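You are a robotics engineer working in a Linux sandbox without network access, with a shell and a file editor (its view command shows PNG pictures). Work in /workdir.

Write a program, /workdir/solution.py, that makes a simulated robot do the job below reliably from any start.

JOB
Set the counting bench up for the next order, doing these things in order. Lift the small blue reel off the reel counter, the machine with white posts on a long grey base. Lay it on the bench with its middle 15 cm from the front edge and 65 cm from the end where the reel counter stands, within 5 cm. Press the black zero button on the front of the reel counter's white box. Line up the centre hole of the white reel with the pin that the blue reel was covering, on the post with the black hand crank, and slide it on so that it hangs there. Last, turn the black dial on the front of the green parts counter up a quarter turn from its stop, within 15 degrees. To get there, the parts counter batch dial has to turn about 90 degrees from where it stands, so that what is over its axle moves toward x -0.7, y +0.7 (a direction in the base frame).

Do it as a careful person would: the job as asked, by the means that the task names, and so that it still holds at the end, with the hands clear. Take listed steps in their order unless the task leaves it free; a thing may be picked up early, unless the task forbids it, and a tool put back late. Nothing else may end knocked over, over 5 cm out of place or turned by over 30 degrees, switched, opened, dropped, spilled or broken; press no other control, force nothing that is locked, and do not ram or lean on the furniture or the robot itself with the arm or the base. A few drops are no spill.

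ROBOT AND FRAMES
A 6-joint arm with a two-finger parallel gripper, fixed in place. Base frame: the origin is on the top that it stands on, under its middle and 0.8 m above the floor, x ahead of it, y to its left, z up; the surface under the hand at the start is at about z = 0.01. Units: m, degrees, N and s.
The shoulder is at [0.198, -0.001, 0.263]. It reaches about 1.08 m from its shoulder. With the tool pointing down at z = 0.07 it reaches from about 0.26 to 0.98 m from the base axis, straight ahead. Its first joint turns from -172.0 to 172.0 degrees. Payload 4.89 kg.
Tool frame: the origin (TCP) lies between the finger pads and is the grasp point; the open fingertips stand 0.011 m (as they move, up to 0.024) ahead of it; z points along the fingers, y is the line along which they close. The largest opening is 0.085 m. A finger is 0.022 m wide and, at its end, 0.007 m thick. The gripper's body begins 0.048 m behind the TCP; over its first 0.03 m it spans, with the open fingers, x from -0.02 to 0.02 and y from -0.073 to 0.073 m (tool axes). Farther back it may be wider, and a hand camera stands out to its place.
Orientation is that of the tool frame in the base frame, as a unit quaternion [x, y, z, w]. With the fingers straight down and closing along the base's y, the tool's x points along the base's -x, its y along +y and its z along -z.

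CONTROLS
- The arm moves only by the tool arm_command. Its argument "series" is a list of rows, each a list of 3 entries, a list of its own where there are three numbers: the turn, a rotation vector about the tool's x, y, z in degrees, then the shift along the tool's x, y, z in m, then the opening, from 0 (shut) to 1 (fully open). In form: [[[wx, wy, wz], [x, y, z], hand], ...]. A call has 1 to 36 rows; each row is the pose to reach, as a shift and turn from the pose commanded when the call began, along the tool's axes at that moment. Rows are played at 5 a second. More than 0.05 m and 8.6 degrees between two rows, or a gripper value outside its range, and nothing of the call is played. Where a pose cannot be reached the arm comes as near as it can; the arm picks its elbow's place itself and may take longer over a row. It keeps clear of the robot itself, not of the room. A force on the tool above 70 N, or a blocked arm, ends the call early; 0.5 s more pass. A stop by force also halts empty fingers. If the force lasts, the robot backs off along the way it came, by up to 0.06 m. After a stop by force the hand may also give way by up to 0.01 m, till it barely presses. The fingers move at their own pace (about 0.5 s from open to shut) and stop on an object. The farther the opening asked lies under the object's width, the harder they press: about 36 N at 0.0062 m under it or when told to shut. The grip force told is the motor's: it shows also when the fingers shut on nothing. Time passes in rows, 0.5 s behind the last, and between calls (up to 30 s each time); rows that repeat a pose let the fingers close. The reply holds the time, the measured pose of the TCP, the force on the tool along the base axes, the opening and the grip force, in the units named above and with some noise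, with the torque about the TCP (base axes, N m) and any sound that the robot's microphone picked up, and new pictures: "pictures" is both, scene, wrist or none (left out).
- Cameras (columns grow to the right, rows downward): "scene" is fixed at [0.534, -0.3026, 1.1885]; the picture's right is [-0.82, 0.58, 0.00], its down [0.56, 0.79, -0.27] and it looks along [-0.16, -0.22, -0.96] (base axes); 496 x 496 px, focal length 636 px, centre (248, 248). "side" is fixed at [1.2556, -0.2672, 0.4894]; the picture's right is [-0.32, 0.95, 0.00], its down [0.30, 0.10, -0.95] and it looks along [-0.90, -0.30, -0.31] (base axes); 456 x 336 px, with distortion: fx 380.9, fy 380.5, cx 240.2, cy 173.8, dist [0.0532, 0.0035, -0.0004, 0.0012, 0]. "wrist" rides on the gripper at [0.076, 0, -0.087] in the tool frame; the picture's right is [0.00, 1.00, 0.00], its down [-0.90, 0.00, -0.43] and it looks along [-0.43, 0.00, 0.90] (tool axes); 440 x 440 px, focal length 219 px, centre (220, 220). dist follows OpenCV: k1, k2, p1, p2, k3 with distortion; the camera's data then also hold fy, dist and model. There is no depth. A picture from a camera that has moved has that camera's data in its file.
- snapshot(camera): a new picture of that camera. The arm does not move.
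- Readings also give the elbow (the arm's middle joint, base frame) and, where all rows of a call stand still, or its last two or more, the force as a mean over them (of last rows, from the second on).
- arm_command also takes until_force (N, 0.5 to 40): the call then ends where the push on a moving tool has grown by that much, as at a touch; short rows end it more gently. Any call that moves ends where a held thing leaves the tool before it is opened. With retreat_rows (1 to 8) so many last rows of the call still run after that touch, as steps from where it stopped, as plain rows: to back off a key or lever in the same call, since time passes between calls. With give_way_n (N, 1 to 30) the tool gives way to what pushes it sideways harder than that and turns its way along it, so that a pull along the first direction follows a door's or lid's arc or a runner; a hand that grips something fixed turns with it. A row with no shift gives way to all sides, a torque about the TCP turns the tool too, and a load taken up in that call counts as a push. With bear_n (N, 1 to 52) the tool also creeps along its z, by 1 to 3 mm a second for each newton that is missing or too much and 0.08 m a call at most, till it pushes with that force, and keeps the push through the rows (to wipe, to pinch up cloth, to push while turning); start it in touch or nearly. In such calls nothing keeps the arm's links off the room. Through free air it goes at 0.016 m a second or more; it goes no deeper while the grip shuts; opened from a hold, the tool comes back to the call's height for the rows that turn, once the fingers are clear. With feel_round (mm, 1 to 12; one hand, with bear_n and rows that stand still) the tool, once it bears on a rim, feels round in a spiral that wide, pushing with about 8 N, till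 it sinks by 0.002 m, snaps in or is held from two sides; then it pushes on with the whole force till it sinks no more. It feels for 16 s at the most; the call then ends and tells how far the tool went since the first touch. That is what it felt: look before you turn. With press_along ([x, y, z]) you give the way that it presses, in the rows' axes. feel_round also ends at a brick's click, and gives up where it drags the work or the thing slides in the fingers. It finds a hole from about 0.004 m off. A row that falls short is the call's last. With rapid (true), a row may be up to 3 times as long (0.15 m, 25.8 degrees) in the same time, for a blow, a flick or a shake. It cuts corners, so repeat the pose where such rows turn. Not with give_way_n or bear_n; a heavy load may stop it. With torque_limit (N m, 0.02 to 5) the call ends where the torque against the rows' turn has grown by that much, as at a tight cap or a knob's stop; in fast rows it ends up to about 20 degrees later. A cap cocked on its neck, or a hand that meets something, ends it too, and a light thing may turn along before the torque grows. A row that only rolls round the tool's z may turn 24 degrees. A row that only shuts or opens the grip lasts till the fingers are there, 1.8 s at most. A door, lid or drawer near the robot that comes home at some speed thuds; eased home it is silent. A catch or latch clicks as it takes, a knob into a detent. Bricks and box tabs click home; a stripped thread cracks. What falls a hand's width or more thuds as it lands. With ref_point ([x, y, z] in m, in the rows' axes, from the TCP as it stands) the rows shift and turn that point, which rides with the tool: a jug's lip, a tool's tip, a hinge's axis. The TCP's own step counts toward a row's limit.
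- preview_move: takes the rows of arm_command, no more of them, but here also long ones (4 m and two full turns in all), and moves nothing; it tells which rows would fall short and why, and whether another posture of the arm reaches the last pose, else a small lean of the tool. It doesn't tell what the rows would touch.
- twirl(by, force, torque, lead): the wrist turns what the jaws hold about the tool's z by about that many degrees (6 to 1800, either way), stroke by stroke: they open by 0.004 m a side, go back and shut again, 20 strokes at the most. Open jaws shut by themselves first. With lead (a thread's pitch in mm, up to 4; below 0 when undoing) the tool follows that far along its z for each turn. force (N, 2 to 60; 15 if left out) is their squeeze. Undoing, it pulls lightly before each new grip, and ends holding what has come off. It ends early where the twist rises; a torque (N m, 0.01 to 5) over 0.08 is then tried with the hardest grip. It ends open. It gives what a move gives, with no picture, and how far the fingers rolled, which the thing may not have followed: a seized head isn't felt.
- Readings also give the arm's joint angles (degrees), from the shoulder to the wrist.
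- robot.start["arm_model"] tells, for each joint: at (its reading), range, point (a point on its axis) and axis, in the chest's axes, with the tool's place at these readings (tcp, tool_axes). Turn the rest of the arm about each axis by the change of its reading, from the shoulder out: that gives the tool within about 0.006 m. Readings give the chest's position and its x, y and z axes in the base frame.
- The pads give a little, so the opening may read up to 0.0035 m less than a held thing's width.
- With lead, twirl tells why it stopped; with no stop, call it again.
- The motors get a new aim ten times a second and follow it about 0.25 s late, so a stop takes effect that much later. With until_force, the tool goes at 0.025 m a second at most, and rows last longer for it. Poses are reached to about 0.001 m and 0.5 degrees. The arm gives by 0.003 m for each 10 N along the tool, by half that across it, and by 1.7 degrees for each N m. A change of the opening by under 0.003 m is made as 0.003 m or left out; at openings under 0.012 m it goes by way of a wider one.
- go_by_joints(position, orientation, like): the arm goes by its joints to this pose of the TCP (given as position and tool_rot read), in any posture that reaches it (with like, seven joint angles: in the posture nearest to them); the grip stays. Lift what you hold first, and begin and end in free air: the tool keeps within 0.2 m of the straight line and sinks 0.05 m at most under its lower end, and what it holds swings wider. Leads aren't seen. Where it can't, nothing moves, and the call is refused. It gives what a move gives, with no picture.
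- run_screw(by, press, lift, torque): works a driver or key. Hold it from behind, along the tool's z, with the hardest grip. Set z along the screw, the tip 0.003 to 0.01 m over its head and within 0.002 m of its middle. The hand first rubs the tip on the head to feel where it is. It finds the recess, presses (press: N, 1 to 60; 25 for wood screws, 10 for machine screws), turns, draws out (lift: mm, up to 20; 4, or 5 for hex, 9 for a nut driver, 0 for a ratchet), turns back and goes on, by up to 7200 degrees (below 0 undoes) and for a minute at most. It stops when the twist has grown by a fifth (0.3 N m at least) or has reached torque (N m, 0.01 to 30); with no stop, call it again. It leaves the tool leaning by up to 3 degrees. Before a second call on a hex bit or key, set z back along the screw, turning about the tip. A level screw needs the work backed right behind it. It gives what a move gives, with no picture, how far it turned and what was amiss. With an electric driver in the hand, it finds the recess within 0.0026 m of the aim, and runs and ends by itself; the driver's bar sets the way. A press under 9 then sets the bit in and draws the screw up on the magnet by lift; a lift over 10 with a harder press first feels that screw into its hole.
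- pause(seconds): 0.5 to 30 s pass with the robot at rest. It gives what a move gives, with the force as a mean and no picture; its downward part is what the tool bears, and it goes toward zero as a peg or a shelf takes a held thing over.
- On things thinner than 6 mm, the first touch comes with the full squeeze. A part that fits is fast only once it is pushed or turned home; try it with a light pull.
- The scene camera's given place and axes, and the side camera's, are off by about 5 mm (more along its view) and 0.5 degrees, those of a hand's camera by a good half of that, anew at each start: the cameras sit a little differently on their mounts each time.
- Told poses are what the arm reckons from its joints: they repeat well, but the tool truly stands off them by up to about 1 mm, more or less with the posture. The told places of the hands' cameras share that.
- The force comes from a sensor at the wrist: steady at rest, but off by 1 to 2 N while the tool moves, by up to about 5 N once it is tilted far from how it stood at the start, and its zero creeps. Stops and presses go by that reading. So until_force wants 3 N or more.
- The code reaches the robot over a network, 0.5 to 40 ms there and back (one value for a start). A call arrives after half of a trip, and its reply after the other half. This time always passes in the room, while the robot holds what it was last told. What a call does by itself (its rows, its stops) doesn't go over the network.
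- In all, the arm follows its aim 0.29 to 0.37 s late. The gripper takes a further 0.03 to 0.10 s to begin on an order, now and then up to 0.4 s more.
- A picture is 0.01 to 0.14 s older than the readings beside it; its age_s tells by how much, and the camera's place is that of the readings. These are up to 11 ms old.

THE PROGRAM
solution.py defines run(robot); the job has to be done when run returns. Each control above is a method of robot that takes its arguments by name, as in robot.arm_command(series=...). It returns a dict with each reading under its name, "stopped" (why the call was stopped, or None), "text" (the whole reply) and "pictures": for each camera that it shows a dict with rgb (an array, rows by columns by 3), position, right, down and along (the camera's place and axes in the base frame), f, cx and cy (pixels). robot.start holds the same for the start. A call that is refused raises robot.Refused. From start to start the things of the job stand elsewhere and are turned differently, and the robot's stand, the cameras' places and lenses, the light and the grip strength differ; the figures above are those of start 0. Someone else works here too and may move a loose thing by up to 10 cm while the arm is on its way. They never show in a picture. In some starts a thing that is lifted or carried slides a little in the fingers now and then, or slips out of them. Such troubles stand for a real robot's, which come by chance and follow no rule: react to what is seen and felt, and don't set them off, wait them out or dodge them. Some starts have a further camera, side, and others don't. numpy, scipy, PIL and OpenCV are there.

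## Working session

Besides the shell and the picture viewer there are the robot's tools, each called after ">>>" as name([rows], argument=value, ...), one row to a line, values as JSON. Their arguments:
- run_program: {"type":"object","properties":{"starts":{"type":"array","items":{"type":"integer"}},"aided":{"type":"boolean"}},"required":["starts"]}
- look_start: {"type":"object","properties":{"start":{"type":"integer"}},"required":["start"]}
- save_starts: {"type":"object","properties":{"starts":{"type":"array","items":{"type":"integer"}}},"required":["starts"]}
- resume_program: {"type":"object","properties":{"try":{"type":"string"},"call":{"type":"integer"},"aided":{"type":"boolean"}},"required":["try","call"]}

Start 0 reads:
time_s: 0.0
position: [0.1892, -0.5783, 0.4281]
tool_rot: [0.0, 1.0, -0.001, 0.0]
contact_force: [0.0, 0.0, 0.0]
wrist_torque: [0.0, 0.0, 0.0]
opening: 0.0852
finger_force: 0.1
joint angles: [-90.5, 11.5, 0.0, 79.9, 91.5, 90.0, -90.5]
elbow: [0.066, -0.0848, 0.6791]
chest position: [-0.0002, -0.0001, 0.2631]
chest axes: [[1.0, 0.0, 0.0], [0.0, 1.0, 0.0], [0.0, 0.0, 1.0]]
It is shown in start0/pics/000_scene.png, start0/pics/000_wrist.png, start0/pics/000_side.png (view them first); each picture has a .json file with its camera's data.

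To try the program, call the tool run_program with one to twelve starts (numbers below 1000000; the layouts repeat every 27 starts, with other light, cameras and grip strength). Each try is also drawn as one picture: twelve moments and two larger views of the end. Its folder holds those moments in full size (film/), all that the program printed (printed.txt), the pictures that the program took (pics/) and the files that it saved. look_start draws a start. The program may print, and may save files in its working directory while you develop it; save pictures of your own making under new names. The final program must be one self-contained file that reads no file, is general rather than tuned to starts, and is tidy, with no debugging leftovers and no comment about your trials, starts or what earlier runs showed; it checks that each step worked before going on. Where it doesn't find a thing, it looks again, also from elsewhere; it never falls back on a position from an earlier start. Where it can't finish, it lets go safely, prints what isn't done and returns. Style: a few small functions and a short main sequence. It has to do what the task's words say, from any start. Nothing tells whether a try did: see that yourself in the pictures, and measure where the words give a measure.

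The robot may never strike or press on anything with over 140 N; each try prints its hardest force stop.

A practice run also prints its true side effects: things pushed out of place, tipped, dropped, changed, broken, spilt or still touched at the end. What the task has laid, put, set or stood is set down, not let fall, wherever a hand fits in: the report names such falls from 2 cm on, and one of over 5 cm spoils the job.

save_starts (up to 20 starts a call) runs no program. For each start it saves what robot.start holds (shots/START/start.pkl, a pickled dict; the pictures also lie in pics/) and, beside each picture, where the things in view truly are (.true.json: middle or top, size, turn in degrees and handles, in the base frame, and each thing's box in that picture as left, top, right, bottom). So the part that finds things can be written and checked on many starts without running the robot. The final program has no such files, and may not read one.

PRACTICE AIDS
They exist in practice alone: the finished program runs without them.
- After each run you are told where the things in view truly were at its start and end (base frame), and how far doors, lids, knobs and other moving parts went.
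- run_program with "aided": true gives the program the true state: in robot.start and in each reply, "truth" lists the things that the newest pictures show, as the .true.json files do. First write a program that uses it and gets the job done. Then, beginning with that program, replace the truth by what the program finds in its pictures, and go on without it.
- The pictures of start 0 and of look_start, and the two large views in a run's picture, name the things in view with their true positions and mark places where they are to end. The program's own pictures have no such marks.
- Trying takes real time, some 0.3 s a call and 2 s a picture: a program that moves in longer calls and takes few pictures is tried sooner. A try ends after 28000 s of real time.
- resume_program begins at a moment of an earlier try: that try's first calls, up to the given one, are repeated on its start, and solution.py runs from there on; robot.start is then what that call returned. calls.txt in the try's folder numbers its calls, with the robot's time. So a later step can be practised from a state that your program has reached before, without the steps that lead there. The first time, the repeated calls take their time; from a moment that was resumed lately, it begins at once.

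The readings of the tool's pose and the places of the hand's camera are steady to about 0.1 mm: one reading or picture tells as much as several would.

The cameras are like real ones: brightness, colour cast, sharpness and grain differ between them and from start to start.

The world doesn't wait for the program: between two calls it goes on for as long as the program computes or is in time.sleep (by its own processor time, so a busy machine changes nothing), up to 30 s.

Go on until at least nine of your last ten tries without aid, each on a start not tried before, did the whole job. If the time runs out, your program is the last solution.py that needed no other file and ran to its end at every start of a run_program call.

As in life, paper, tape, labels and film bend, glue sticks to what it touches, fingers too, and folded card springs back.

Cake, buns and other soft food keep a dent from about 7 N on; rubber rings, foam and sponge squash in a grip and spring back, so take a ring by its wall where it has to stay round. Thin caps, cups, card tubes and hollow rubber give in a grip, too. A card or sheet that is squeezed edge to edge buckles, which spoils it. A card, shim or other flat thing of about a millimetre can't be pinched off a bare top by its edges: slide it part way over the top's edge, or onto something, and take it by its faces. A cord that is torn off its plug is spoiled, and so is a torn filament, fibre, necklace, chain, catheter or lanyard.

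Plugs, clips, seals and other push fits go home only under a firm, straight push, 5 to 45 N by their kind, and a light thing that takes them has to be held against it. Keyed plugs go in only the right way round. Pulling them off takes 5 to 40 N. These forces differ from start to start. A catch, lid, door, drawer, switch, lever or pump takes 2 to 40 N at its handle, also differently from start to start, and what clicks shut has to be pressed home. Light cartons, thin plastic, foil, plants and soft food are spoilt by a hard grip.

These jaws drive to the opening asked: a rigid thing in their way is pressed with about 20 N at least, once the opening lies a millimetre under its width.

```bash
cd /workdir; ls -laR . | head -50; cat start0/pics/*.json; nproc; free -g; python3 -c "import cv2, scipy, numpy; print(cv2.__version__, scipy.__version__, numpy.__version__)"
```

```text
.:
total 16
drwxr-xr-x  4 agent agent 4096 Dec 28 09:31 .
drwxr-xr-x 22 root  root  4096 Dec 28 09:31 ..
drwxr-xr-x  2 agent agent 4096 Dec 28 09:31 pics
drwxr-xr-x  3 agent agent 4096 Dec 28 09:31 start0

./pics:
total 8
drwxr-xr-x 2 agent agent 4096 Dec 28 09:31 .
drwxr-xr-x 4 agent agent 4096 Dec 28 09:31 ..

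./start0:
total 12
drwxr-xr-x 3 agent agent 4096 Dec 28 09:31 .
drwxr-xr-x 4 agent agent 4096 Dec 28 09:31 ..
drwxr-xr-x 2 agent agent 4096 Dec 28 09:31 pics

./start0/pics:
total 832
drwxr-xr-x 2 agent agent   4096 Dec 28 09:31 .
drwxr-xr-x 3 agent agent   4096 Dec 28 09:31 ..
-rw-r--r-- 1 agent agent    198 Jan  1  1970 000_scene.json
-rw-r--r-- 1 agent agent 311270 Jan  1  1970 000_scene.png
-rw-r--r-- 1 agent agent    277 Jan  1  1970 000_side.json
-rw-r--r-- 1 agent agent 225227 Jan  1  1970 000_side.png
-rw-r--r-- 1 agent agent    196 Jan  1  1970 000_wrist.json
-rw-r--r-- 1 agent agent 293172 Jan  1  1970 000_wrist.png
{"position": [0.534, -0.3026, 1.1885], "right": [-0.8161, 0.5779, 0.0], "down": [0.5559, 0.7852, -0.2728], "along": [-0.1576, -0.2226, -0.9621], "f": 636.3, "cx": 248.0, "cy": 248.0, "age_s": 0.114}{"position": [1.2556, -0.2672, 0.4894], "right": [-0.3162, 0.9487, 0.0], "down": [0.2983, 0.0994, -0.9493], "along": [-0.9006, -0.3002, -0.3144], "f": 380.9, "cx": 240.2, "cy": 173.8, "fy": 380.5, "dist": [0.0532, 0.0035, -0.0004, 0.0012, 0], "model": "radial", "age_s": 0.081}{"position": [0.1129, -0.5789, 0.5144], "right": [-0.0002, 1.0, -0.0039], "down": [0.9024, 0.0019, 0.431], "along": [0.431, -0.0034, -0.9024], "f": 219.3, "cx": 220.0, "cy": 220.0, "age_s": 0.036}2
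               total        used        free      shared  buff/cache   available
Mem:               3           0           3           0           0           3
Swap:              0           0           0
4.12.0 1.16.1 2.3.5
```

View /workdir/start0/pics/000_scene.png

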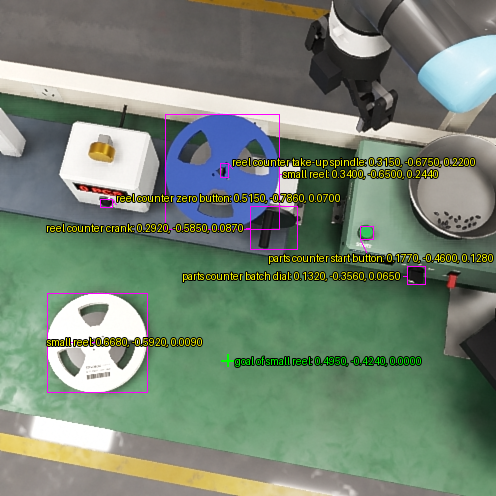

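View /workdir/start0/pics/000_wrist.png

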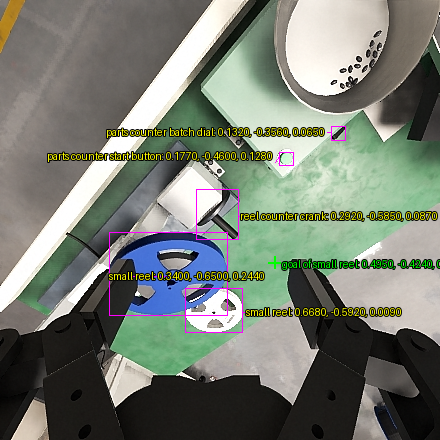

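View /workdir/start0/pics/000_side.png

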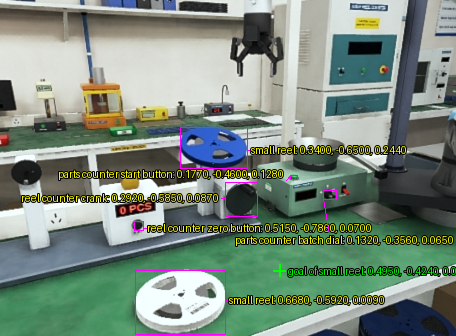

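>>> save_starts(starts=[0,1,2,3,4,5,6,7,8,9,10,11,12,13,14,15,16,17,18,19])

```text
shots/0: start.pkl, pics/000_scene.true.json, pics/000_wrist.true.json, pics/000_side.true.json
shots/1: start.pkl, pics/000_scene.true.json, pics/000_wrist.true.json, pics/000_side.true.json
shots/2: start.pkl, pics/000_scene.true.json, pics/000_wrist.true.json, pics/000_side.true.json
shots/3: start.pkl, pics/000_scene.true.json, pics/000_wrist.true.json, pics/000_side.true.json
shots/4: start.pkl, pics/000_scene.true.json, pics/000_wrist.true.json, pics/000_side.true.json
shots/5: start.pkl, pics/000_scene.true.json, pics/000_wrist.true.json, pics/000_side.true.json
shots/6: start.pkl, pics/000_scene.true.json, pics/000_wrist.true.json, pics/000_side.true.json
shots/7: start.pkl, pics/000_scene.true.json, pics/000_wrist.true.json, pics/000_side.true.json
shots/8: start.pkl, pics/000_scene.true.json, pics/000_wrist.true.json, pics/000_side.true.json
shots/9: start.pkl, pics/000_scene.true.json, pics/000_wrist.true.json, pics/000_side.true.json
shots/10: start.pkl, pics/000_scene.true.json, pics/000_wrist.true.json, pics/000_side.true.json
shots/11: start.pkl, pics/000_scene.true.json, pics/000_wrist.true.json, pics/000_side.true.json
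shots/12: start.pkl, pics/000_scene.true.json, pics/000_wrist.true.json, pics/000_side.true.json
shots/13: start.pkl, pics/000_scene.true.json, pics/000_wrist.true.json, pics/000_side.true.json
shots/14: start.pkl, pics/000_scene.true.json, pics/000_wrist.true.json, pics/000_side.true.json
shots/15: start.pkl, pics/000_scene.true.json, pics/000_wrist.true.json, pics/000_side.true.json
shots/16: start.pkl, pics/000_scene.true.json, pics/000_wrist.true.json, pics/000_side.true.json
shots/17: start.pkl, pics/000_scene.true.json, pics/000_wrist.true.json, pics/000_side.true.json
shots/18: start.pkl, pics/000_scene.true.json, pics/000_wrist.true.json, pics/000_side.true.json
shots/19: start.pkl, pics/000_scene.true.json, pics/000_wrist.true.json, pics/000_side.true.json
```

>>> look_start(start=1)

```text
time_s: 0.0
position: [0.3162, -0.3923, 0.49]
tool_rot: [0.0, 1.0, 0.0, 0.0]
contact_force: [0.0, 0.0, 0.0]
wrist_torque: [0.0, 0.0, 0.0]
opening: 0.0851
finger_force: 0.0
joint angles: [-73.5, -5.5, 0.0, 88.7, 83.3, 90.0, -73.5]
elbow: [0.0547, 0.041, 0.686]
chest position: [-0.0, 0.0001, 0.2632]
chest axes: [[1.0, 0.0002, 0.0], [-0.0002, 1.0, 0.0], [0.0, 0.0, 1.0]]
pictures: runs/002_start1/pics/000_scene.png, runs/002_start1/pics/000_wrist.png, runs/002_start1/pics/000_side.png
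```

>>> save_starts(starts=[20,21,22,23,24,25,26,27,28,29,30,31,32,33,34,35,36,37,38,39])

```text
shots/20: start.pkl, pics/000_scene.true.json, pics/000_wrist.true.json, pics/000_side.true.json
shots/21: start.pkl, pics/000_scene.true.json, pics/000_wrist.true.json, pics/000_side.true.json
shots/22: start.pkl, pics/000_scene.true.json, pics/000_wrist.true.json, pics/000_side.true.json
shots/23: start.pkl, pics/000_scene.true.json, pics/000_wrist.true.json, pics/000_side.true.json
shots/24: start.pkl, pics/000_scene.true.json, pics/000_wrist.true.json, pics/000_side.true.json
shots/25: start.pkl, pics/000_scene.true.json, pics/000_wrist.true.json, pics/000_side.true.json
shots/26: start.pkl, pics/000_scene.true.json, pics/000_wrist.true.json, pics/000_side.true.json
shots/27: start.pkl, pics/000_scene.true.json, pics/000_wrist.true.json, pics/000_side.true.json
shots/28: start.pkl, pics/000_scene.true.json, pics/000_wrist.true.json, pics/000_side.true.json
shots/29: start.pkl, pics/000_scene.true.json, pics/000_wrist.true.json, pics/000_side.true.json
shots/30: start.pkl, pics/000_scene.true.json, pics/000_wrist.true.json, pics/000_side.true.json
shots/31: start.pkl, pics/000_scene.true.json, pics/000_wrist.true.json, pics/000_side.true.json
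shots/32: start.pkl, pics/000_scene.true.json, pics/000_wrist.true.json, pics/000_side.true.json
shots/33: start.pkl, pics/000_scene.true.json, pics/000_wrist.true.json, pics/000_side.true.json
shots/34: start.pkl, pics/000_scene.true.json, pics/000_wrist.true.json, pics/000_side.true.json
shots/35: start.pkl, pics/000_scene.true.json, pics/000_wrist.true.json, pics/000_side.true.json
shots/36: start.pkl, pics/000_scene.true.json, pics/000_wrist.true.json, pics/000_side.true.json
shots/37: start.pkl, pics/000_scene.true.json, pics/000_wrist.true.json, pics/000_side.true.json
shots/38: start.pkl, pics/000_scene.true.json, pics/000_wrist.true.json, pics/000_side.true.json
shots/39: start.pkl, pics/000_scene.true.json, pics/000_wrist.true.json, pics/000_side.true.json
```

```bash
cd /workdir; ls shots/0 shots/0/pics; for f in shots/0/pics/*.true.json; do echo $f; python3 -m json.tool --compact $f; done; python3 -c "
import pickle
d=pickle.load(open('shots/0/start.pkl','rb'))
for k,v in d.items():
    if k=='pictures':
        for c,p in v.items(): print(c,{kk:(vv if kk!='rgb' else vv.shape) for kk,vv in p.items()})
    else: print(k,v)
"
```

```text
shots/0:
pics
start.pkl

shots/0/pics:
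000_scene.json
000_scene.png
000_scene.true.json
000_side.json
000_side.png
000_side.true.json
000_wrist.json
000_wrist.png
000_wrist.true.json
shots/0/pics/000_scene.true.json
{"time_s":0.0,"things":[{"name":"small reel","centre":[0.34,-0.65,0.244],"size":[0.178,0.178,0.017],"yaw":-45.0,"tilt":19,"foot_top_z":[0.206,0.282],"box":[165,114,279,229]},{"name":"counting bench","top":[0.141,-0.283,0.0],"size":[1.96,0.56],"yaw":135.0},{"name":"reel counter zero button","centre":[0.515,-0.786,0.07],"handles":[[0.517,-0.784,0.07]],"moves":"slides","axis":[-0.71,-0.71,0.0],"now":-0.0,"shut_open":[0.0,0.004],"box":[100,199,112,207]},{"name":"small reel","centre":[0.668,-0.592,0.009],"size":[0.178,0.178,0.017],"yaw":153.0,"tilt":0,"foot_top_z":[0.0,0.017],"box":[47,293,147,392]},{"name":"reel counter take-up spindle pin","top":[0.336,-0.654,0.225],"size":[0.024,0.075],"yaw":135.0},{"name":"parts counter batch dial","centre":[0.132,-0.356,0.065],"handles":[[0.136,-0.351,0.065]],"moves":"turns","axis":[-0.71,-0.71,0.0],"pivot":[0.124,-0.364,0.065],"now":-0.0,"shut_open":[0.0,140.0],"box":[407,266,425,284]},{"name":"reel counter take-up spindle","centre":[0.315,-0.675,0.22],"moves":"turns","axis":[-0.71,-0.71,0.0],"pivot":[0.31,-0.68,0.22],"now":-0.0,"shut_open":[0.0,360.0],"box":[220,163,228,177]},{"name":"parts counter start button","centre":[0.177,-0.46,0.128],"handles":[[0.177,-0.46,0.132]],"moves":"slides","axis":[0.0,0.0,-1.0],"now":-0.0,"shut_open":[0.0,0.004],"box":[360,226,373,239]},{"name":"reel counter crank","centre":[0.292,-0.585,0.087],"handles":[[0.318,-0.559,0.118]],"moves":"turns","axis":[-0.71,-0.71,0.0],"pivot":[0.284,-0.593,0.08],"now":-0.0,"shut_open":[0.0,360.0],"box":[250,206,297,249]}]}
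shots/0/pics/000_side.true.json
{"time_s":0.0,"things":[{"name":"small reel","centre":[0.34,-0.65,0.244],"size":[0.178,0.178,0.017],"yaw":-45.0,"tilt":19,"foot_top_z":[0.206,0.282],"box":[180,127,247,168]},{"name":"counting bench","top":[0.141,-0.283,0.0],"size":[1.96,0.56],"yaw":135.0},{"name":"reel counter zero button","centre":[0.515,-0.786,0.07],"handles":[[0.517,-0.784,0.07]],"moves":"slides","axis":[-0.71,-0.71,0.0],"now":-0.0,"shut_open":[0.0,0.004],"box":[134,221,143,230]},{"name":"small reel","centre":[0.668,-0.592,0.009],"size":[0.178,0.178,0.017],"yaw":153.0,"tilt":0,"foot_top_z":[0.0,0.017],"box":[135,270,225,334]},{"name":"reel counter take-up spindle pin","top":[0.336,-0.654,0.225],"size":[0.024,0.075],"yaw":135.0},{"name":"parts counter batch dial","centre":[0.132,-0.356,0.065],"handles":[[0.136,-0.351,0.065]],"moves":"turns","axis":[-0.71,-0.71,0.0],"pivot":[0.124,-0.364,0.065],"now":-0.0,"shut_open":[0.0,140.0],"box":[323,190,336,199]},{"name":"reel counter take-up spindle","centre":[0.315,-0.675,0.22],"moves":"turns","axis":[-0.71,-0.71,0.0],"pivot":[0.31,-0.68,0.22],"now":-0.0,"shut_open":[0.0,360.0]},{"name":"parts counter start button","centre":[0.177,-0.46,0.128],"handles":[[0.177,-0.46,0.132]],"moves":"slides","axis":[0.0,0.0,-1.0],"now":-0.0,"shut_open":[0.0,0.004],"box":[290,175,297,179]},{"name":"reel counter crank","centre":[0.292,-0.585,0.087],"handles":[[0.318,-0.559,0.118]],"moves":"turns","axis":[-0.71,-0.71,0.0],"pivot":[0.284,-0.593,0.08],"now":-0.0,"shut_open":[0.0,360.0],"box":[225,182,257,216]}]}
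shots/0/pics/000_wrist.true.json
{"time_s":0.0,"things":[{"name":"small reel","centre":[0.34,-0.65,0.244],"size":[0.178,0.178,0.017],"yaw":-45.0,"tilt":19,"foot_top_z":[0.206,0.282],"box":[109,232,227,315]},{"name":"counting bench","top":[0.141,-0.283,0.0],"size":[1.96,0.56],"yaw":135.0},{"name":"reel counter zero button","centre":[0.515,-0.786,0.07],"handles":[[0.517,-0.784,0.07]],"moves":"slides","axis":[-0.71,-0.71,0.0],"now":-0.0,"shut_open":[0.0,0.004]},{"name":"small reel","centre":[0.668,-0.592,0.009],"size":[0.178,0.178,0.017],"yaw":153.0,"tilt":0,"foot_top_z":[0.0,0.017],"box":[185,288,242,332]},{"name":"reel counter take-up spindle pin","top":[0.336,-0.654,0.225],"size":[0.024,0.075],"yaw":135.0},{"name":"parts counter batch dial","centre":[0.132,-0.356,0.065],"handles":[[0.136,-0.351,0.065]],"moves":"turns","axis":[-0.71,-0.71,0.0],"pivot":[0.124,-0.364,0.065],"now":-0.0,"shut_open":[0.0,140.0],"box":[331,126,345,140]},{"name":"reel counter take-up spindle","centre":[0.315,-0.675,0.22],"moves":"turns","axis":[-0.71,-0.71,0.0],"pivot":[0.31,-0.68,0.22],"now":-0.0,"shut_open":[0.0,360.0]},{"name":"parts counter start button","centre":[0.177,-0.46,0.128],"handles":[[0.177,-0.46,0.132]],"moves":"slides","axis":[0.0,0.0,-1.0],"now":-0.0,"shut_open":[0.0,0.004],"box":[279,152,293,165]},{"name":"reel counter crank","centre":[0.292,-0.585,0.087],"handles":[[0.318,-0.559,0.118]],"moves":"turns","axis":[-0.71,-0.71,0.0],"pivot":[0.284,-0.593,0.08],"now":-0.0,"shut_open":[0.0,360.0],"box":[196,189,238,239]}]}
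stopped None
text time_s: 0.0
position: [0.1892, -0.5783, 0.4281]
tool_rot: [0.0, 1.0, -0.001, 0.0]
contact_force: [0.0, 0.0, 0.0]
wrist_torque: [0.0, 0.0, 0.0]
opening: 0.0852
finger_force: 0.1
joint angles: [-90.5, 11.5, 0.0, 79.9, 91.5, 90.0, -90.5]
elbow: [0.066, -0.0848, 0.6791]
chest position: [-0.0002, -0.0001, 0.2631]
chest axes: [[1.0, 0.0, 0.0], [0.0, 1.0, 0.0], [0.0, 0.0, 1.0]]
time_s 0.0
position [0.1892, -0.5783, 0.4281]
tool_rot [0.0, 1.0, -0.001, 0.0]
contact_force [0.0, 0.0, 0.0]
wrist_torque [0.0, 0.0, 0.0]
opening 0.0852
finger_force 0.1
joint angles [-90.5, 11.5, 0.0, 79.9, 91.5, 90.0, -90.5]
elbow [0.066, -0.0848, 0.6791]
chest position [-0.0002, -0.0001, 0.2631]
chest axes [[1.0, 0.0, 0.0], [0.0, 1.0, 0.0], [0.0, 0.0, 1.0]]
scene {'position': array([ 0.534 , -0.3026,  1.1885]), 'right': array([-0.8161,  0.5779,  0.    ]), 'down': array([ 0.5559,  0.7852, -0.2728]), 'along': array([-0.1576, -0.2226, -0.9621]), 'f': 636.3, 'cx': 248.0, 'cy': 248.0, 'age_s': 0.114, 'rgb': (496, 496, 3)}
wrist {'position': array([ 0.1129, -0.5789,  0.5144]), 'right': array([-2.0e-04,  1.0e+00, -3.9e-03]), 'down': array([0.9024, 0.0019, 0.431 ]), 'along': array([ 0.431 , -0.0034, -0.9024]), 'f': 219.3, 'cx': 220.0, 'cy': 220.0, 'age_s': 0.036, 'rgb': (440, 440, 3)}
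side {'position': array([ 1.2556, -0.2672,  0.4894]), 'right': array([-0.3162,  0.9487,  0.    ]), 'down': array([ 0.2983,  0.0994, -0.9493]), 'along': array([-0.9006, -0.3002, -0.3144]), 'f': 380.9, 'cx': 240.2, 'cy': 173.8, 'fy': 380.5, 'dist': array([ 0.0532,  0.0035, -0.0004,  0.0012,  0.    ]), 'model': 'radial', 'age_s': 0.081, 'rgb': (336, 456, 3)}
arm_model {'at': [-90.48, 11.52, 0.0, 79.85, 91.51, 89.97, -90.45], 'range': [[-170.0, 170.0], [-95.0, 112.0], [0.0, 0.0], [2.0, 164.0], [-66.0, 273.0], [-170.0, 170.0], [-175.0, 175.0]], 'point': [[0.06, 0.0, 0.0], [0.198, -0.0012, 0.0], [0.198, -0.0012, 0.0], [0.0663, -0.0849, 0.4165], [0.063, -0.4768, 0.4071], [0.19, -0.4779, 0.4071], [0.1892, -0.5781, 0.3073]], 'axis': [[0.0, 0.0, 1.0], [1.0, -0.0084, 0.0], [0.0, 0.0, 0.0], [1.0, -0.0084, 0.0], [-1.0, 0.0084, 0.0], [0.0084, 1.0, -0.0024], [0.0006, -0.0024, -1.0]], 'slides': [False, False, False, False, False, False, False], 'tcp': [0.1893, -0.5784, 0.1653], 'tool_axes': [[-1.0, 0.0005, -0.0006], [0.0005, 1.0, -0.0024], [0.0006, -0.0024, -1.0]]}
```

```bash
cd /workdir; mkdir -p dev; cat > dev/summ.py <<'E'
import json,pickle,glob,numpy as np
for s in range(40):
    d=pickle.load(open(f'shots/{s}/start.pkl','rb'))
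    T={}
    for f in sorted(glob.glob(f'shots/{s}/pics/*.true.json')):
        for t in json.load(open(f))['things']:
            n=t['name']
            if n=='small reel': n+= 'B' if t['centre'][2]>0.1 else 'W'
            T.setdefault(n,t)
    b=T['counting bench']
    yaw=np.radians(b['yaw']); u=np.array([np.cos(yaw),np.sin(yaw)]); v=np.array([-np.sin(yaw),np.cos(yaw)])
    def L(p): 
        q=np.array(p[:2])-np.array(b['top'][:2]); return '(%.3f %.3f %.3f)'%(q@u,q@v,p[2])
    g=lambda n,k: L(T[n][k]) if n in T else '-'
    print(s,list(d['pictures']),'bench',b['top'],b['size'],b['yaw'],'robot',L([0,0,0]),'tcp',d['position'])
    print('   B',g('small reelB','centre'),T.get('small reelB',{}).get('tilt'),T.get('small reelB',{}).get('yaw'),T.get('small reelB',{}).get('size'),'W',g('small reelW','centre'),T.get('small reelW',{}).get('size'),'pin',g('reel counter take-up spindle pin','top'),'btn',g('reel counter zero button','centre'),'dial',g('parts counter batch dial','centre'),'crank',g('reel counter crank','centre'), T.get('parts counter batch dial',{}).get('axis'),T.get('reel counter zero button',{}).get('axis'),[n for n in T if not any(k in n for k in ['small reel','counting','reel counter','parts counter'])])
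E
python3 dev/summ.py
```

```text
0 ['scene', 'wrist', 'side'] bench [0.141, -0.283, 0.0] [1.96, 0.56] 135.0 robot (0.300 -0.100 0.000) tcp [0.1892, -0.5783, 0.4281]
   B (-0.400 0.119 0.244) 19 -45.0 [0.178, 0.178, 0.017] W (-0.591 -0.154 0.009) [0.178, 0.178, 0.017] pin (-0.400 0.124 0.225) btn (-0.620 0.091 0.070) dial (-0.045 0.058 0.065) crank (-0.320 0.107 0.087) [-0.71, -0.71, 0.0] [-0.71, -0.71, 0.0] []
1 ['scene', 'wrist', 'side'] bench [0.071, -0.283, 0.0] [1.96, 0.56] 135.0 robot (0.250 -0.150 0.000) tcp [0.3162, -0.3923, 0.49]
   B (-0.400 0.120 0.244) 19 -45.0 [0.178, 0.178, 0.017] W (-0.566 -0.129 0.009) [0.178, 0.178, 0.017] pin (-0.400 0.124 0.225) btn (-0.619 0.092 0.070) dial (-0.045 0.059 0.065) crank - [-0.71, -0.71, 0.0] [-0.71, -0.71, 0.0] []
2 ['scene', 'wrist', 'side'] bench [0.071, -0.283, 0.0] [1.96, 0.56] 135.0 robot (0.250 -0.150 0.000) tcp [0.6121, -0.1917, 0.4219]
   B (-0.400 0.120 0.244) 19 -45.0 [0.178, 0.178, 0.017] W (-0.580 -0.059 0.009) [0.178, 0.178, 0.017] pin (-0.400 0.124 0.225) btn (-0.619 0.092 0.070) dial (-0.045 0.059 0.065) crank - [-0.71, -0.71, 0.0] [-0.71, -0.71, 0.0] []
3 ['scene', 'wrist', 'side'] bench [0.106, -0.318, 0.0] [1.96, 0.56] 135.0 robot (0.300 -0.150 0.000) tcp [0.4637, -0.3194, 0.434]
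   B (-0.400 0.119 0.244) 19 -45.0 [0.178, 0.178, 0.017] W (-0.589 -0.141 0.009) [0.178, 0.178, 0.017] pin (-0.400 0.124 0.225) btn (-0.621 0.092 0.070) dial (-0.045 0.059 0.065) crank - [-0.71, -0.71, 0.0] [-0.71, -0.71, 0.0] []
4 ['scene', 'wrist', 'side'] bench [0.071, -0.283, 0.0] [1.96, 0.56] 135.0 robot (0.250 -0.150 0.000) tcp [0.6216, 0.1377, 0.3711]
   B (-0.400 0.120 0.244) 19 -45.0 [0.178, 0.178, 0.017] W (-0.576 -0.158 0.009) [0.178, 0.178, 0.017] pin (-0.400 0.124 0.225) btn (-0.619 0.092 0.070) dial (-0.045 0.059 0.065) crank - [-0.71, -0.71, 0.0] [-0.71, -0.71, 0.0] []
5 ['scene', 'wrist', 'side'] bench [0.071, -0.283, 0.0] [1.96, 0.56] 135.0 robot (0.250 -0.150 0.000) tcp [-0.0114, -0.4742, 0.4746]
   B (-0.400 0.120 0.244) 19 -45.0 [0.178, 0.178, 0.017] W (-0.566 -0.131 0.009) [0.178, 0.178, 0.017] pin (-0.400 0.124 0.225) btn (-0.619 0.092 0.070) dial (-0.045 0.059 0.065) crank - [-0.71, -0.71, 0.0] [-0.71, -0.71, 0.0] []
6 ['scene', 'wrist', 'side'] bench [0.071, -0.283, 0.0] [1.96, 0.56] 135.0 robot (0.250 -0.150 0.000) tcp [0.4727, -0.4397, 0.4098]
   B (-0.400 0.120 0.244) 19 -45.0 [0.178, 0.178, 0.017] W (-0.573 -0.161 0.009) [0.178, 0.178, 0.017] pin (-0.400 0.124 0.225) btn (-0.619 0.092 0.070) dial (-0.045 0.059 0.065) crank (-0.320 0.107 0.087) [-0.71, -0.71, 0.0] [-0.71, -0.71, 0.0] []
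7 ['scene', 'wrist', 'side'] bench [0.106, -0.318, 0.0] [1.96, 0.56] 135.0 robot (0.300 -0.150 0.000) tcp [0.0719, -0.5286, 0.4708]
   B (-0.400 0.119 0.244) 19 -45.0 [0.178, 0.178, 0.017] W (-0.583 -0.161 0.009) [0.178, 0.178, 0.017] pin (-0.400 0.124 0.225) btn (-0.621 0.092 0.070) dial (-0.045 0.059 0.065) crank (-0.320 0.107 0.087) [-0.71, -0.71, 0.0] [-0.71, -0.71, 0.0] []
8 ['scene', 'wrist', 'side'] bench [0.3, -0.1, 0.0] [1.96, 0.56] 180.0 robot (0.300 -0.100 0.000) tcp [0.1271, 0.056, 0.3526]
   B (-0.400 0.119 0.244) 19 0.0 [0.178, 0.178, 0.017] W (-0.562 -0.101 0.009) [0.178, 0.178, 0.017] pin (-0.400 0.125 0.225) btn (-0.620 0.092 0.070) dial (-0.045 0.059 0.065) crank - [0.0, -1.0, 0.0] [0.0, -1.0, 0.0] []
9 ['scene', 'wrist', 'side'] bench [0.106, -0.318, 0.0] [1.96, 0.56] 135.0 robot (0.300 -0.150 0.000) tcp [0.2467, -0.5029, 0.4398]
   B (-0.400 0.119 0.244) 19 -45.0 [0.178, 0.178, 0.017] W (-0.567 -0.105 0.009) [0.178, 0.178, 0.017] pin (-0.400 0.124 0.225) btn (-0.621 0.092 0.070) dial (-0.045 0.059 0.065) crank (-0.320 0.107 0.087) [-0.71, -0.71, 0.0] [-0.71, -0.71, 0.0] []
10 ['scene', 'wrist', 'side'] bench [0.106, -0.318, 0.0] [1.96, 0.56] 135.0 robot (0.300 -0.150 0.000) tcp [0.2513, -0.3658, 0.4882]
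   B (-0.400 0.120 0.244) 19 -45.0 [0.178, 0.178, 0.017] W (-0.580 -0.153 0.009) [0.178, 0.178, 0.017] pin (-0.400 0.124 0.225) btn (-0.620 0.093 0.070) dial (-0.045 0.059 0.065) crank - [-0.71, -0.71, 0.0] [-0.71, -0.71, 0.0] []
11 ['scene', 'wrist', 'side'] bench [0.071, -0.283, 0.0] [1.96, 0.56] 135.0 robot (0.250 -0.150 0.000) tcp [0.1863, -0.4213, 0.4137]
   B (-0.400 0.120 0.244) 19 -45.0 [0.178, 0.178, 0.017] W (-0.595 -0.148 0.009) [0.178, 0.178, 0.017] pin (-0.400 0.124 0.225) btn (-0.619 0.092 0.070) dial (-0.045 0.059 0.065) crank (-0.320 0.107 0.087) [-0.71, -0.71, 0.0] [-0.71, -0.71, 0.0] []
12 ['scene', 'wrist', 'side'] bench [0.071, -0.283, 0.0] [1.96, 0.56] 135.0 robot (0.250 -0.150 0.000) tcp [0.2038, -0.5786, 0.3958]
   B (-0.400 0.120 0.244) 19 -45.0 [0.178, 0.178, 0.017] W (-0.591 -0.034 0.009) [0.178, 0.178, 0.017] pin (-0.400 0.124 0.225) btn (-0.619 0.092 0.070) dial (-0.045 0.059 0.065) crank (-0.320 0.107 0.087) [-0.71, -0.71, 0.0] [-0.71, -0.71, 0.0] []
13 ['scene', 'wrist', 'side'] bench [0.141, -0.283, 0.0] [1.96, 0.56] 135.0 robot (0.300 -0.100 0.000) tcp [0.0115, -0.56, 0.4138]
   B (-0.400 0.119 0.244) 19 -45.0 [0.178, 0.178, 0.017] W (-0.587 -0.112 0.009) [0.178, 0.178, 0.017] pin (-0.400 0.124 0.225) btn (-0.620 0.091 0.070) dial (-0.045 0.058 0.065) crank (-0.320 0.107 0.087) [-0.71, -0.71, 0.0] [-0.71, -0.71, 0.0] []
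14 ['scene', 'wrist', 'side'] bench [0.071, -0.283, 0.0] [1.96, 0.56] 135.0 robot (0.250 -0.150 0.000) tcp [0.4238, -0.4112, 0.3939]
   B (-0.400 0.120 0.244) 19 -45.0 [0.178, 0.178, 0.017] W (-0.573 -0.132 0.009) [0.178, 0.178, 0.017] pin (-0.400 0.124 0.225) btn (-0.619 0.092 0.070) dial (-0.045 0.059 0.065) crank (-0.320 0.107 0.087) [-0.71, -0.71, 0.0] [-0.71, -0.71, 0.0] []
15 ['scene', 'wrist', 'side'] bench [0.071, -0.283, 0.0] [1.96, 0.56] 135.0 robot (0.250 -0.150 0.000) tcp [0.2523, -0.4015, 0.4537]
   B (-0.400 0.120 0.244) 19 -45.0 [0.178, 0.178, 0.017] W (-0.584 -0.163 0.009) [0.178, 0.178, 0.017] pin (-0.400 0.124 0.225) btn (-0.619 0.092 0.070) dial (-0.045 0.059 0.065) crank (-0.320 0.107 0.087) [-0.71, -0.71, 0.0] [-0.71, -0.71, 0.0] []
16 ['scene', 'wrist', 'side'] bench [0.071, -0.283, 0.0] [1.96, 0.56] 135.0 robot (0.250 -0.150 0.000) tcp [0.1984, -0.4603, 0.4108]
   B (-0.400 0.120 0.244) 19 -45.0 [0.178, 0.178, 0.017] W (-0.563 -0.154 0.009) [0.178, 0.178, 0.017] pin (-0.400 0.124 0.225) btn (-0.619 0.092 0.070) dial (-0.045 0.059 0.065) crank (-0.320 0.107 0.087) [-0.71, -0.71, 0.0] [-0.71, -0.71, 0.0] []
17 ['scene', 'wrist', 'side'] bench [0.071, -0.283, 0.0] [1.96, 0.56] 135.0 robot (0.250 -0.150 0.000) tcp [0.2239, -0.5139, 0.4424]
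   B (-0.400 0.120 0.244) 19 -45.0 [0.178, 0.178, 0.017] W (-0.580 -0.038 0.009) [0.178, 0.178, 0.017] pin (-0.400 0.124 0.225) btn (-0.619 0.092 0.070) dial (-0.045 0.059 0.065) crank (-0.320 0.107 0.087) [-0.71, -0.71, 0.0] [-0.71, -0.71, 0.0] []
18 ['scene', 'wrist', 'side'] bench [0.071, -0.283, 0.0] [1.96, 0.56] 135.0 robot (0.250 -0.150 0.000) tcp [0.6214, 0.1378, 0.3713]
   B (-0.400 0.120 0.244) 19 -45.0 [0.178, 0.178, 0.017] W (-0.566 -0.160 0.009) [0.178, 0.178, 0.017] pin (-0.400 0.124 0.225) btn (-0.619 0.092 0.070) dial (-0.045 0.059 0.065) crank - [-0.71, -0.71, 0.0] [-0.71, -0.71, 0.0] []
19 ['scene', 'wrist', 'side'] bench [0.106, -0.318, 0.0] [1.96, 0.56] 135.0 robot (0.300 -0.150 0.000) tcp [0.4994, -0.1799, 0.4572]
   B (-0.400 0.119 0.244) 19 -45.0 [0.178, 0.178, 0.017] W (-0.599 -0.142 0.009) [0.178, 0.178, 0.017] pin (-0.400 0.124 0.225) btn (-0.621 0.092 0.070) dial (-0.045 0.059 0.065) crank - [-0.71, -0.71, 0.0] [-0.71, -0.71, 0.0] []
20 ['scene', 'wrist', 'side'] bench [0.141, -0.283, 0.0] [1.96, 0.56] 135.0 robot (0.300 -0.100 0.000) tcp [0.4424, -0.1787, 0.4558]
   B (-0.400 0.119 0.244) 19 -45.0 [0.178, 0.178, 0.017] W (-0.582 -0.081 0.009) [0.178, 0.178, 0.017] pin (-0.400 0.124 0.225) btn (-0.620 0.091 0.070) dial (-0.045 0.058 0.065) crank - [-0.71, -0.71, 0.0] [-0.71, -0.71, 0.0] []
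21 ['scene', 'wrist', 'side'] bench [0.071, -0.283, 0.0] [1.96, 0.56] 135.0 robot (0.250 -0.150 0.000) tcp [0.3447, -0.3522, 0.4008]
   B (-0.400 0.120 0.244) 19 -45.0 [0.178, 0.178, 0.017] W (-0.583 -0.158 0.009) [0.178, 0.178, 0.017] pin (-0.400 0.124 0.225) btn (-0.619 0.092 0.070) dial (-0.045 0.059 0.065) crank (-0.320 0.107 0.087) [-0.71, -0.71, 0.0] [-0.71, -0.71, 0.0] []
22 ['scene', 'wrist', 'side'] bench [0.141, -0.283, 0.0] [1.96, 0.56] 135.0 robot (0.300 -0.100 0.000) tcp [0.0637, -0.5723, 0.4115]
   B (-0.400 0.119 0.244) 19 -45.0 [0.178, 0.178, 0.017] W (-0.590 -0.122 0.009) [0.178, 0.178, 0.017] pin (-0.400 0.124 0.225) btn (-0.620 0.091 0.070) dial (-0.045 0.058 0.065) crank (-0.320 0.107 0.087) [-0.71, -0.71, 0.0] [-0.71, -0.71, 0.0] []
23 ['scene', 'wrist', 'side'] bench [0.106, -0.318, 0.0] [1.96, 0.56] 135.0 robot (0.300 -0.150 0.000) tcp [0.3972, -0.1943, 0.447]
   B (-0.400 0.119 0.244) 19 -45.0 [0.178, 0.178, 0.017] W (-0.593 -0.113 0.009) [0.178, 0.178, 0.017] pin (-0.400 0.124 0.225) btn (-0.621 0.092 0.070) dial (-0.045 0.059 0.065) crank - [-0.71, -0.71, 0.0] [-0.71, -0.71, 0.0] []
24 ['scene', 'wrist', 'side'] bench [0.106, -0.318, 0.0] [1.96, 0.56] 135.0 robot (0.300 -0.150 0.000) tcp [0.5272, -0.1918, 0.4853]
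   B (-0.400 0.119 0.244) 19 -45.0 [0.178, 0.178, 0.017] W (-0.579 -0.030 0.009) [0.178, 0.178, 0.017] pin (-0.400 0.124 0.225) btn (-0.621 0.092 0.070) dial (-0.045 0.059 0.065) crank - [-0.71, -0.71, 0.0] [-0.71, -0.71, 0.0] []
25 ['scene', 'wrist', 'side'] bench [0.071, -0.283, 0.0] [1.96, 0.56] 135.0 robot (0.250 -0.150 0.000) tcp [0.4604, -0.2485, 0.429]
   B (-0.400 0.120 0.244) 19 -45.0 [0.178, 0.178, 0.017] W (-0.585 -0.151 0.009) [0.178, 0.178, 0.017] pin (-0.400 0.124 0.225) btn (-0.619 0.092 0.070) dial (-0.045 0.059 0.065) crank - [-0.71, -0.71, 0.0] [-0.71, -0.71, 0.0] []
26 ['scene', 'wrist', 'side'] bench [0.071, -0.283, 0.0] [1.96, 0.56] 135.0 robot (0.250 -0.150 0.000) tcp [0.3408, -0.3998, 0.4416]
   B (-0.400 0.120 0.244) 19 -45.0 [0.178, 0.178, 0.017] W (-0.577 -0.147 0.009) [0.178, 0.178, 0.017] pin (-0.400 0.124 0.225) btn (-0.619 0.092 0.070) dial (-0.045 0.059 0.065) crank (-0.320 0.107 0.087) [-0.71, -0.71, 0.0] [-0.71, -0.71, 0.0] []
27 ['scene', 'wrist', 'side'] bench [0.141, -0.283, 0.0] [1.96, 0.56] 135.0 robot (0.300 -0.100 0.000) tcp [0.4072, -0.3873, 0.3921]
   B (-0.400 0.119 0.244) 19 -45.0 [0.178, 0.178, 0.017] W (-0.591 -0.154 0.009) [0.178, 0.178, 0.017] pin (-0.400 0.124 0.225) btn (-0.620 0.091 0.070) dial (-0.045 0.058 0.065) crank (-0.320 0.107 0.087) [-0.71, -0.71, 0.0] [-0.71, -0.71, 0.0] []
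28 ['scene', 'wrist', 'side'] bench [0.071, -0.283, 0.0] [1.96, 0.56] 135.0 robot (0.250 -0.150 0.000) tcp [0.4747, -0.312, 0.4873]
   B (-0.400 0.120 0.244) 19 -45.0 [0.178, 0.178, 0.017] W (-0.566 -0.127 0.009) [0.178, 0.178, 0.017] pin (-0.400 0.124 0.225) btn (-0.619 0.092 0.070) dial (-0.045 0.059 0.065) crank - [-0.71, -0.71, 0.0] [-0.71, -0.71, 0.0] []
29 ['scene', 'wrist', 'side'] bench [0.071, -0.283, 0.0] [1.96, 0.56] 135.0 robot (0.250 -0.150 0.000) tcp [0.3899, -0.198, 0.4299]
   B (-0.400 0.120 0.244) 19 -45.0 [0.178, 0.178, 0.017] W (-0.580 -0.059 0.009) [0.178, 0.178, 0.017] pin (-0.400 0.124 0.225) btn (-0.619 0.092 0.070) dial (-0.045 0.059 0.065) crank - [-0.71, -0.71, 0.0] [-0.71, -0.71, 0.0] []
30 ['scene', 'wrist', 'side'] bench [0.106, -0.318, 0.0] [1.96, 0.56] 135.0 robot (0.300 -0.150 0.000) tcp [0.2572, -0.4856, 0.4842]
   B (-0.400 0.120 0.244) 19 -45.0 [0.178, 0.178, 0.017] W (-0.589 -0.141 0.009) [0.178, 0.178, 0.017] pin (-0.400 0.124 0.225) btn (-0.620 0.093 0.070) dial (-0.045 0.059 0.065) crank (-0.320 0.107 0.087) [-0.71, -0.71, 0.0] [-0.71, -0.71, 0.0] []
31 ['scene', 'wrist', 'side'] bench [0.071, -0.283, 0.0] [1.96, 0.56] 135.0 robot (0.250 -0.150 0.000) tcp [0.2977, -0.4048, 0.4484]
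   B (-0.400 0.120 0.244) 19 -45.0 [0.178, 0.178, 0.017] W (-0.576 -0.158 0.009) [0.178, 0.178, 0.017] pin (-0.400 0.124 0.225) btn (-0.619 0.092 0.070) dial (-0.045 0.059 0.065) crank (-0.320 0.107 0.087) [-0.71, -0.71, 0.0] [-0.71, -0.71, 0.0] []
32 ['scene', 'wrist', 'side'] bench [0.071, -0.283, 0.0] [1.96, 0.56] 135.0 robot (0.250 -0.150 0.000) tcp [0.1037, -0.4839, 0.4735]
   B (-0.400 0.120 0.244) 19 -45.0 [0.178, 0.178, 0.017] W (-0.566 -0.131 0.009) [0.178, 0.178, 0.017] pin (-0.400 0.124 0.225) btn (-0.619 0.092 0.070) dial (-0.045 0.059 0.065) crank (-0.320 0.107 0.087) [-0.71, -0.71, 0.0] [-0.71, -0.71, 0.0] []
33 ['scene', 'wrist', 'side'] bench [0.071, -0.283, 0.0] [1.96, 0.56] 135.0 robot (0.250 -0.150 0.000) tcp [0.402, -0.3318, 0.4857]
   B (-0.400 0.120 0.244) 19 -45.0 [0.178, 0.178, 0.017] W (-0.573 -0.161 0.009) [0.178, 0.178, 0.017] pin (-0.400 0.124 0.225) btn (-0.619 0.092 0.070) dial (-0.045 0.059 0.065) crank - [-0.71, -0.71, 0.0] [-0.71, -0.71, 0.0] []
34 ['scene', 'wrist', 'side'] bench [0.106, -0.318, 0.0] [1.96, 0.56] 135.0 robot (0.300 -0.150 0.000) tcp [0.1499, -0.5401, 0.4134]
   B (-0.400 0.119 0.244) 19 -45.0 [0.178, 0.178, 0.017] W (-0.583 -0.161 0.009) [0.178, 0.178, 0.017] pin (-0.400 0.124 0.225) btn (-0.621 0.092 0.070) dial (-0.045 0.059 0.065) crank (-0.320 0.107 0.087) [-0.71, -0.71, 0.0] [-0.71, -0.71, 0.0] []
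35 ['scene', 'wrist', 'side'] bench [0.3, -0.1, 0.0] [1.96, 0.56] 180.0 robot (0.300 -0.100 0.000) tcp [0.1271, 0.0563, 0.3528]
   B (-0.400 0.119 0.244) 19 0.0 [0.178, 0.178, 0.017] W (-0.562 -0.101 0.009) [0.178, 0.178, 0.017] pin (-0.400 0.125 0.225) btn (-0.620 0.092 0.070) dial (-0.045 0.059 0.065) crank - [0.0, -1.0, 0.0] [0.0, -1.0, 0.0] []
36 ['scene', 'wrist', 'side'] bench [0.106, -0.318, 0.0] [1.96, 0.56] 135.0 robot (0.300 -0.150 0.000) tcp [0.1719, -0.4041, 0.4542]
   B (-0.400 0.120 0.244) 19 -45.0 [0.178, 0.178, 0.017] W (-0.567 -0.105 0.009) [0.178, 0.178, 0.017] pin (-0.400 0.124 0.225) btn (-0.620 0.093 0.070) dial (-0.045 0.059 0.065) crank (-0.320 0.107 0.087) [-0.71, -0.71, 0.0] [-0.71, -0.71, 0.0] []
37 ['scene', 'wrist', 'side'] bench [0.106, -0.318, 0.0] [1.96, 0.56] 135.0 robot (0.300 -0.150 0.000) tcp [0.4086, -0.2447, 0.4848]
   B (-0.400 0.119 0.244) 19 -45.0 [0.178, 0.178, 0.017] W (-0.580 -0.153 0.009) [0.178, 0.178, 0.017] pin (-0.400 0.124 0.225) btn (-0.621 0.092 0.070) dial (-0.045 0.059 0.065) crank - [-0.71, -0.71, 0.0] [-0.71, -0.71, 0.0] []
38 ['scene', 'wrist', 'side'] bench [0.071, -0.283, 0.0] [1.96, 0.56] 135.0 robot (0.250 -0.150 0.000) tcp [0.6216, 0.1366, 0.3708]
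   B (-0.400 0.120 0.244) 19 -45.0 [0.178, 0.178, 0.017] W (-0.595 -0.148 0.009) [0.178, 0.178, 0.017] pin (-0.400 0.124 0.225) btn (-0.619 0.092 0.070) dial (-0.045 0.059 0.065) crank - [-0.71, -0.71, 0.0] [-0.71, -0.71, 0.0] []
39 ['scene', 'wrist', 'side'] bench [0.071, -0.283, 0.0] [1.96, 0.56] 135.0 robot (0.250 -0.150 0.000) tcp [-0.0039, -0.4841, 0.4435]
   B (-0.400 0.120 0.244) 19 -45.0 [0.178, 0.178, 0.017] W (-0.591 -0.034 0.009) [0.178, 0.178, 0.017] pin (-0.400 0.124 0.225) btn (-0.619 0.092 0.070) dial (-0.045 0.059 0.065) crank (-0.320 0.107 0.087) [-0.71, -0.71, 0.0] [-0.71, -0.71, 0.0] []
```

```bash
cd /workdir; cat > dev/mont.py <<'E'
import pickle,sys,numpy as np,cv2
cam=sys.argv[1]; ss=[int(a) for a in sys.argv[3:]]
ims=[]
for s in ss:
    d=pickle.load(open(f'shots/{s}/start.pkl','rb'))
    if cam in d['pictures']:
        im=cv2.resize(d['pictures'][cam]['rgb'][:,:,::-1],(496,496)).copy()
    else: im=np.zeros((496,496,3),np.uint8)
    cv2.putText(im,str(s),(5,25),0,0.8,(0,0,255),2); ims.append(im)
while len(ims)%4: ims.append(np.zeros_like(ims[0]))
cv2.imwrite(sys.argv[2],np.vstack([np.hstack(ims[i:i+4]) for i in range(0,len(ims),4)]))
E
python3 dev/mont.py scene dev/m1.png 0 1 2 3 4 5 6 7 8 9 10 11;python3 dev/mont.py wrist dev/m2.png 0 1 2 3 4 5 6 7 8 9 10 11
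```

```text
(no output)
```

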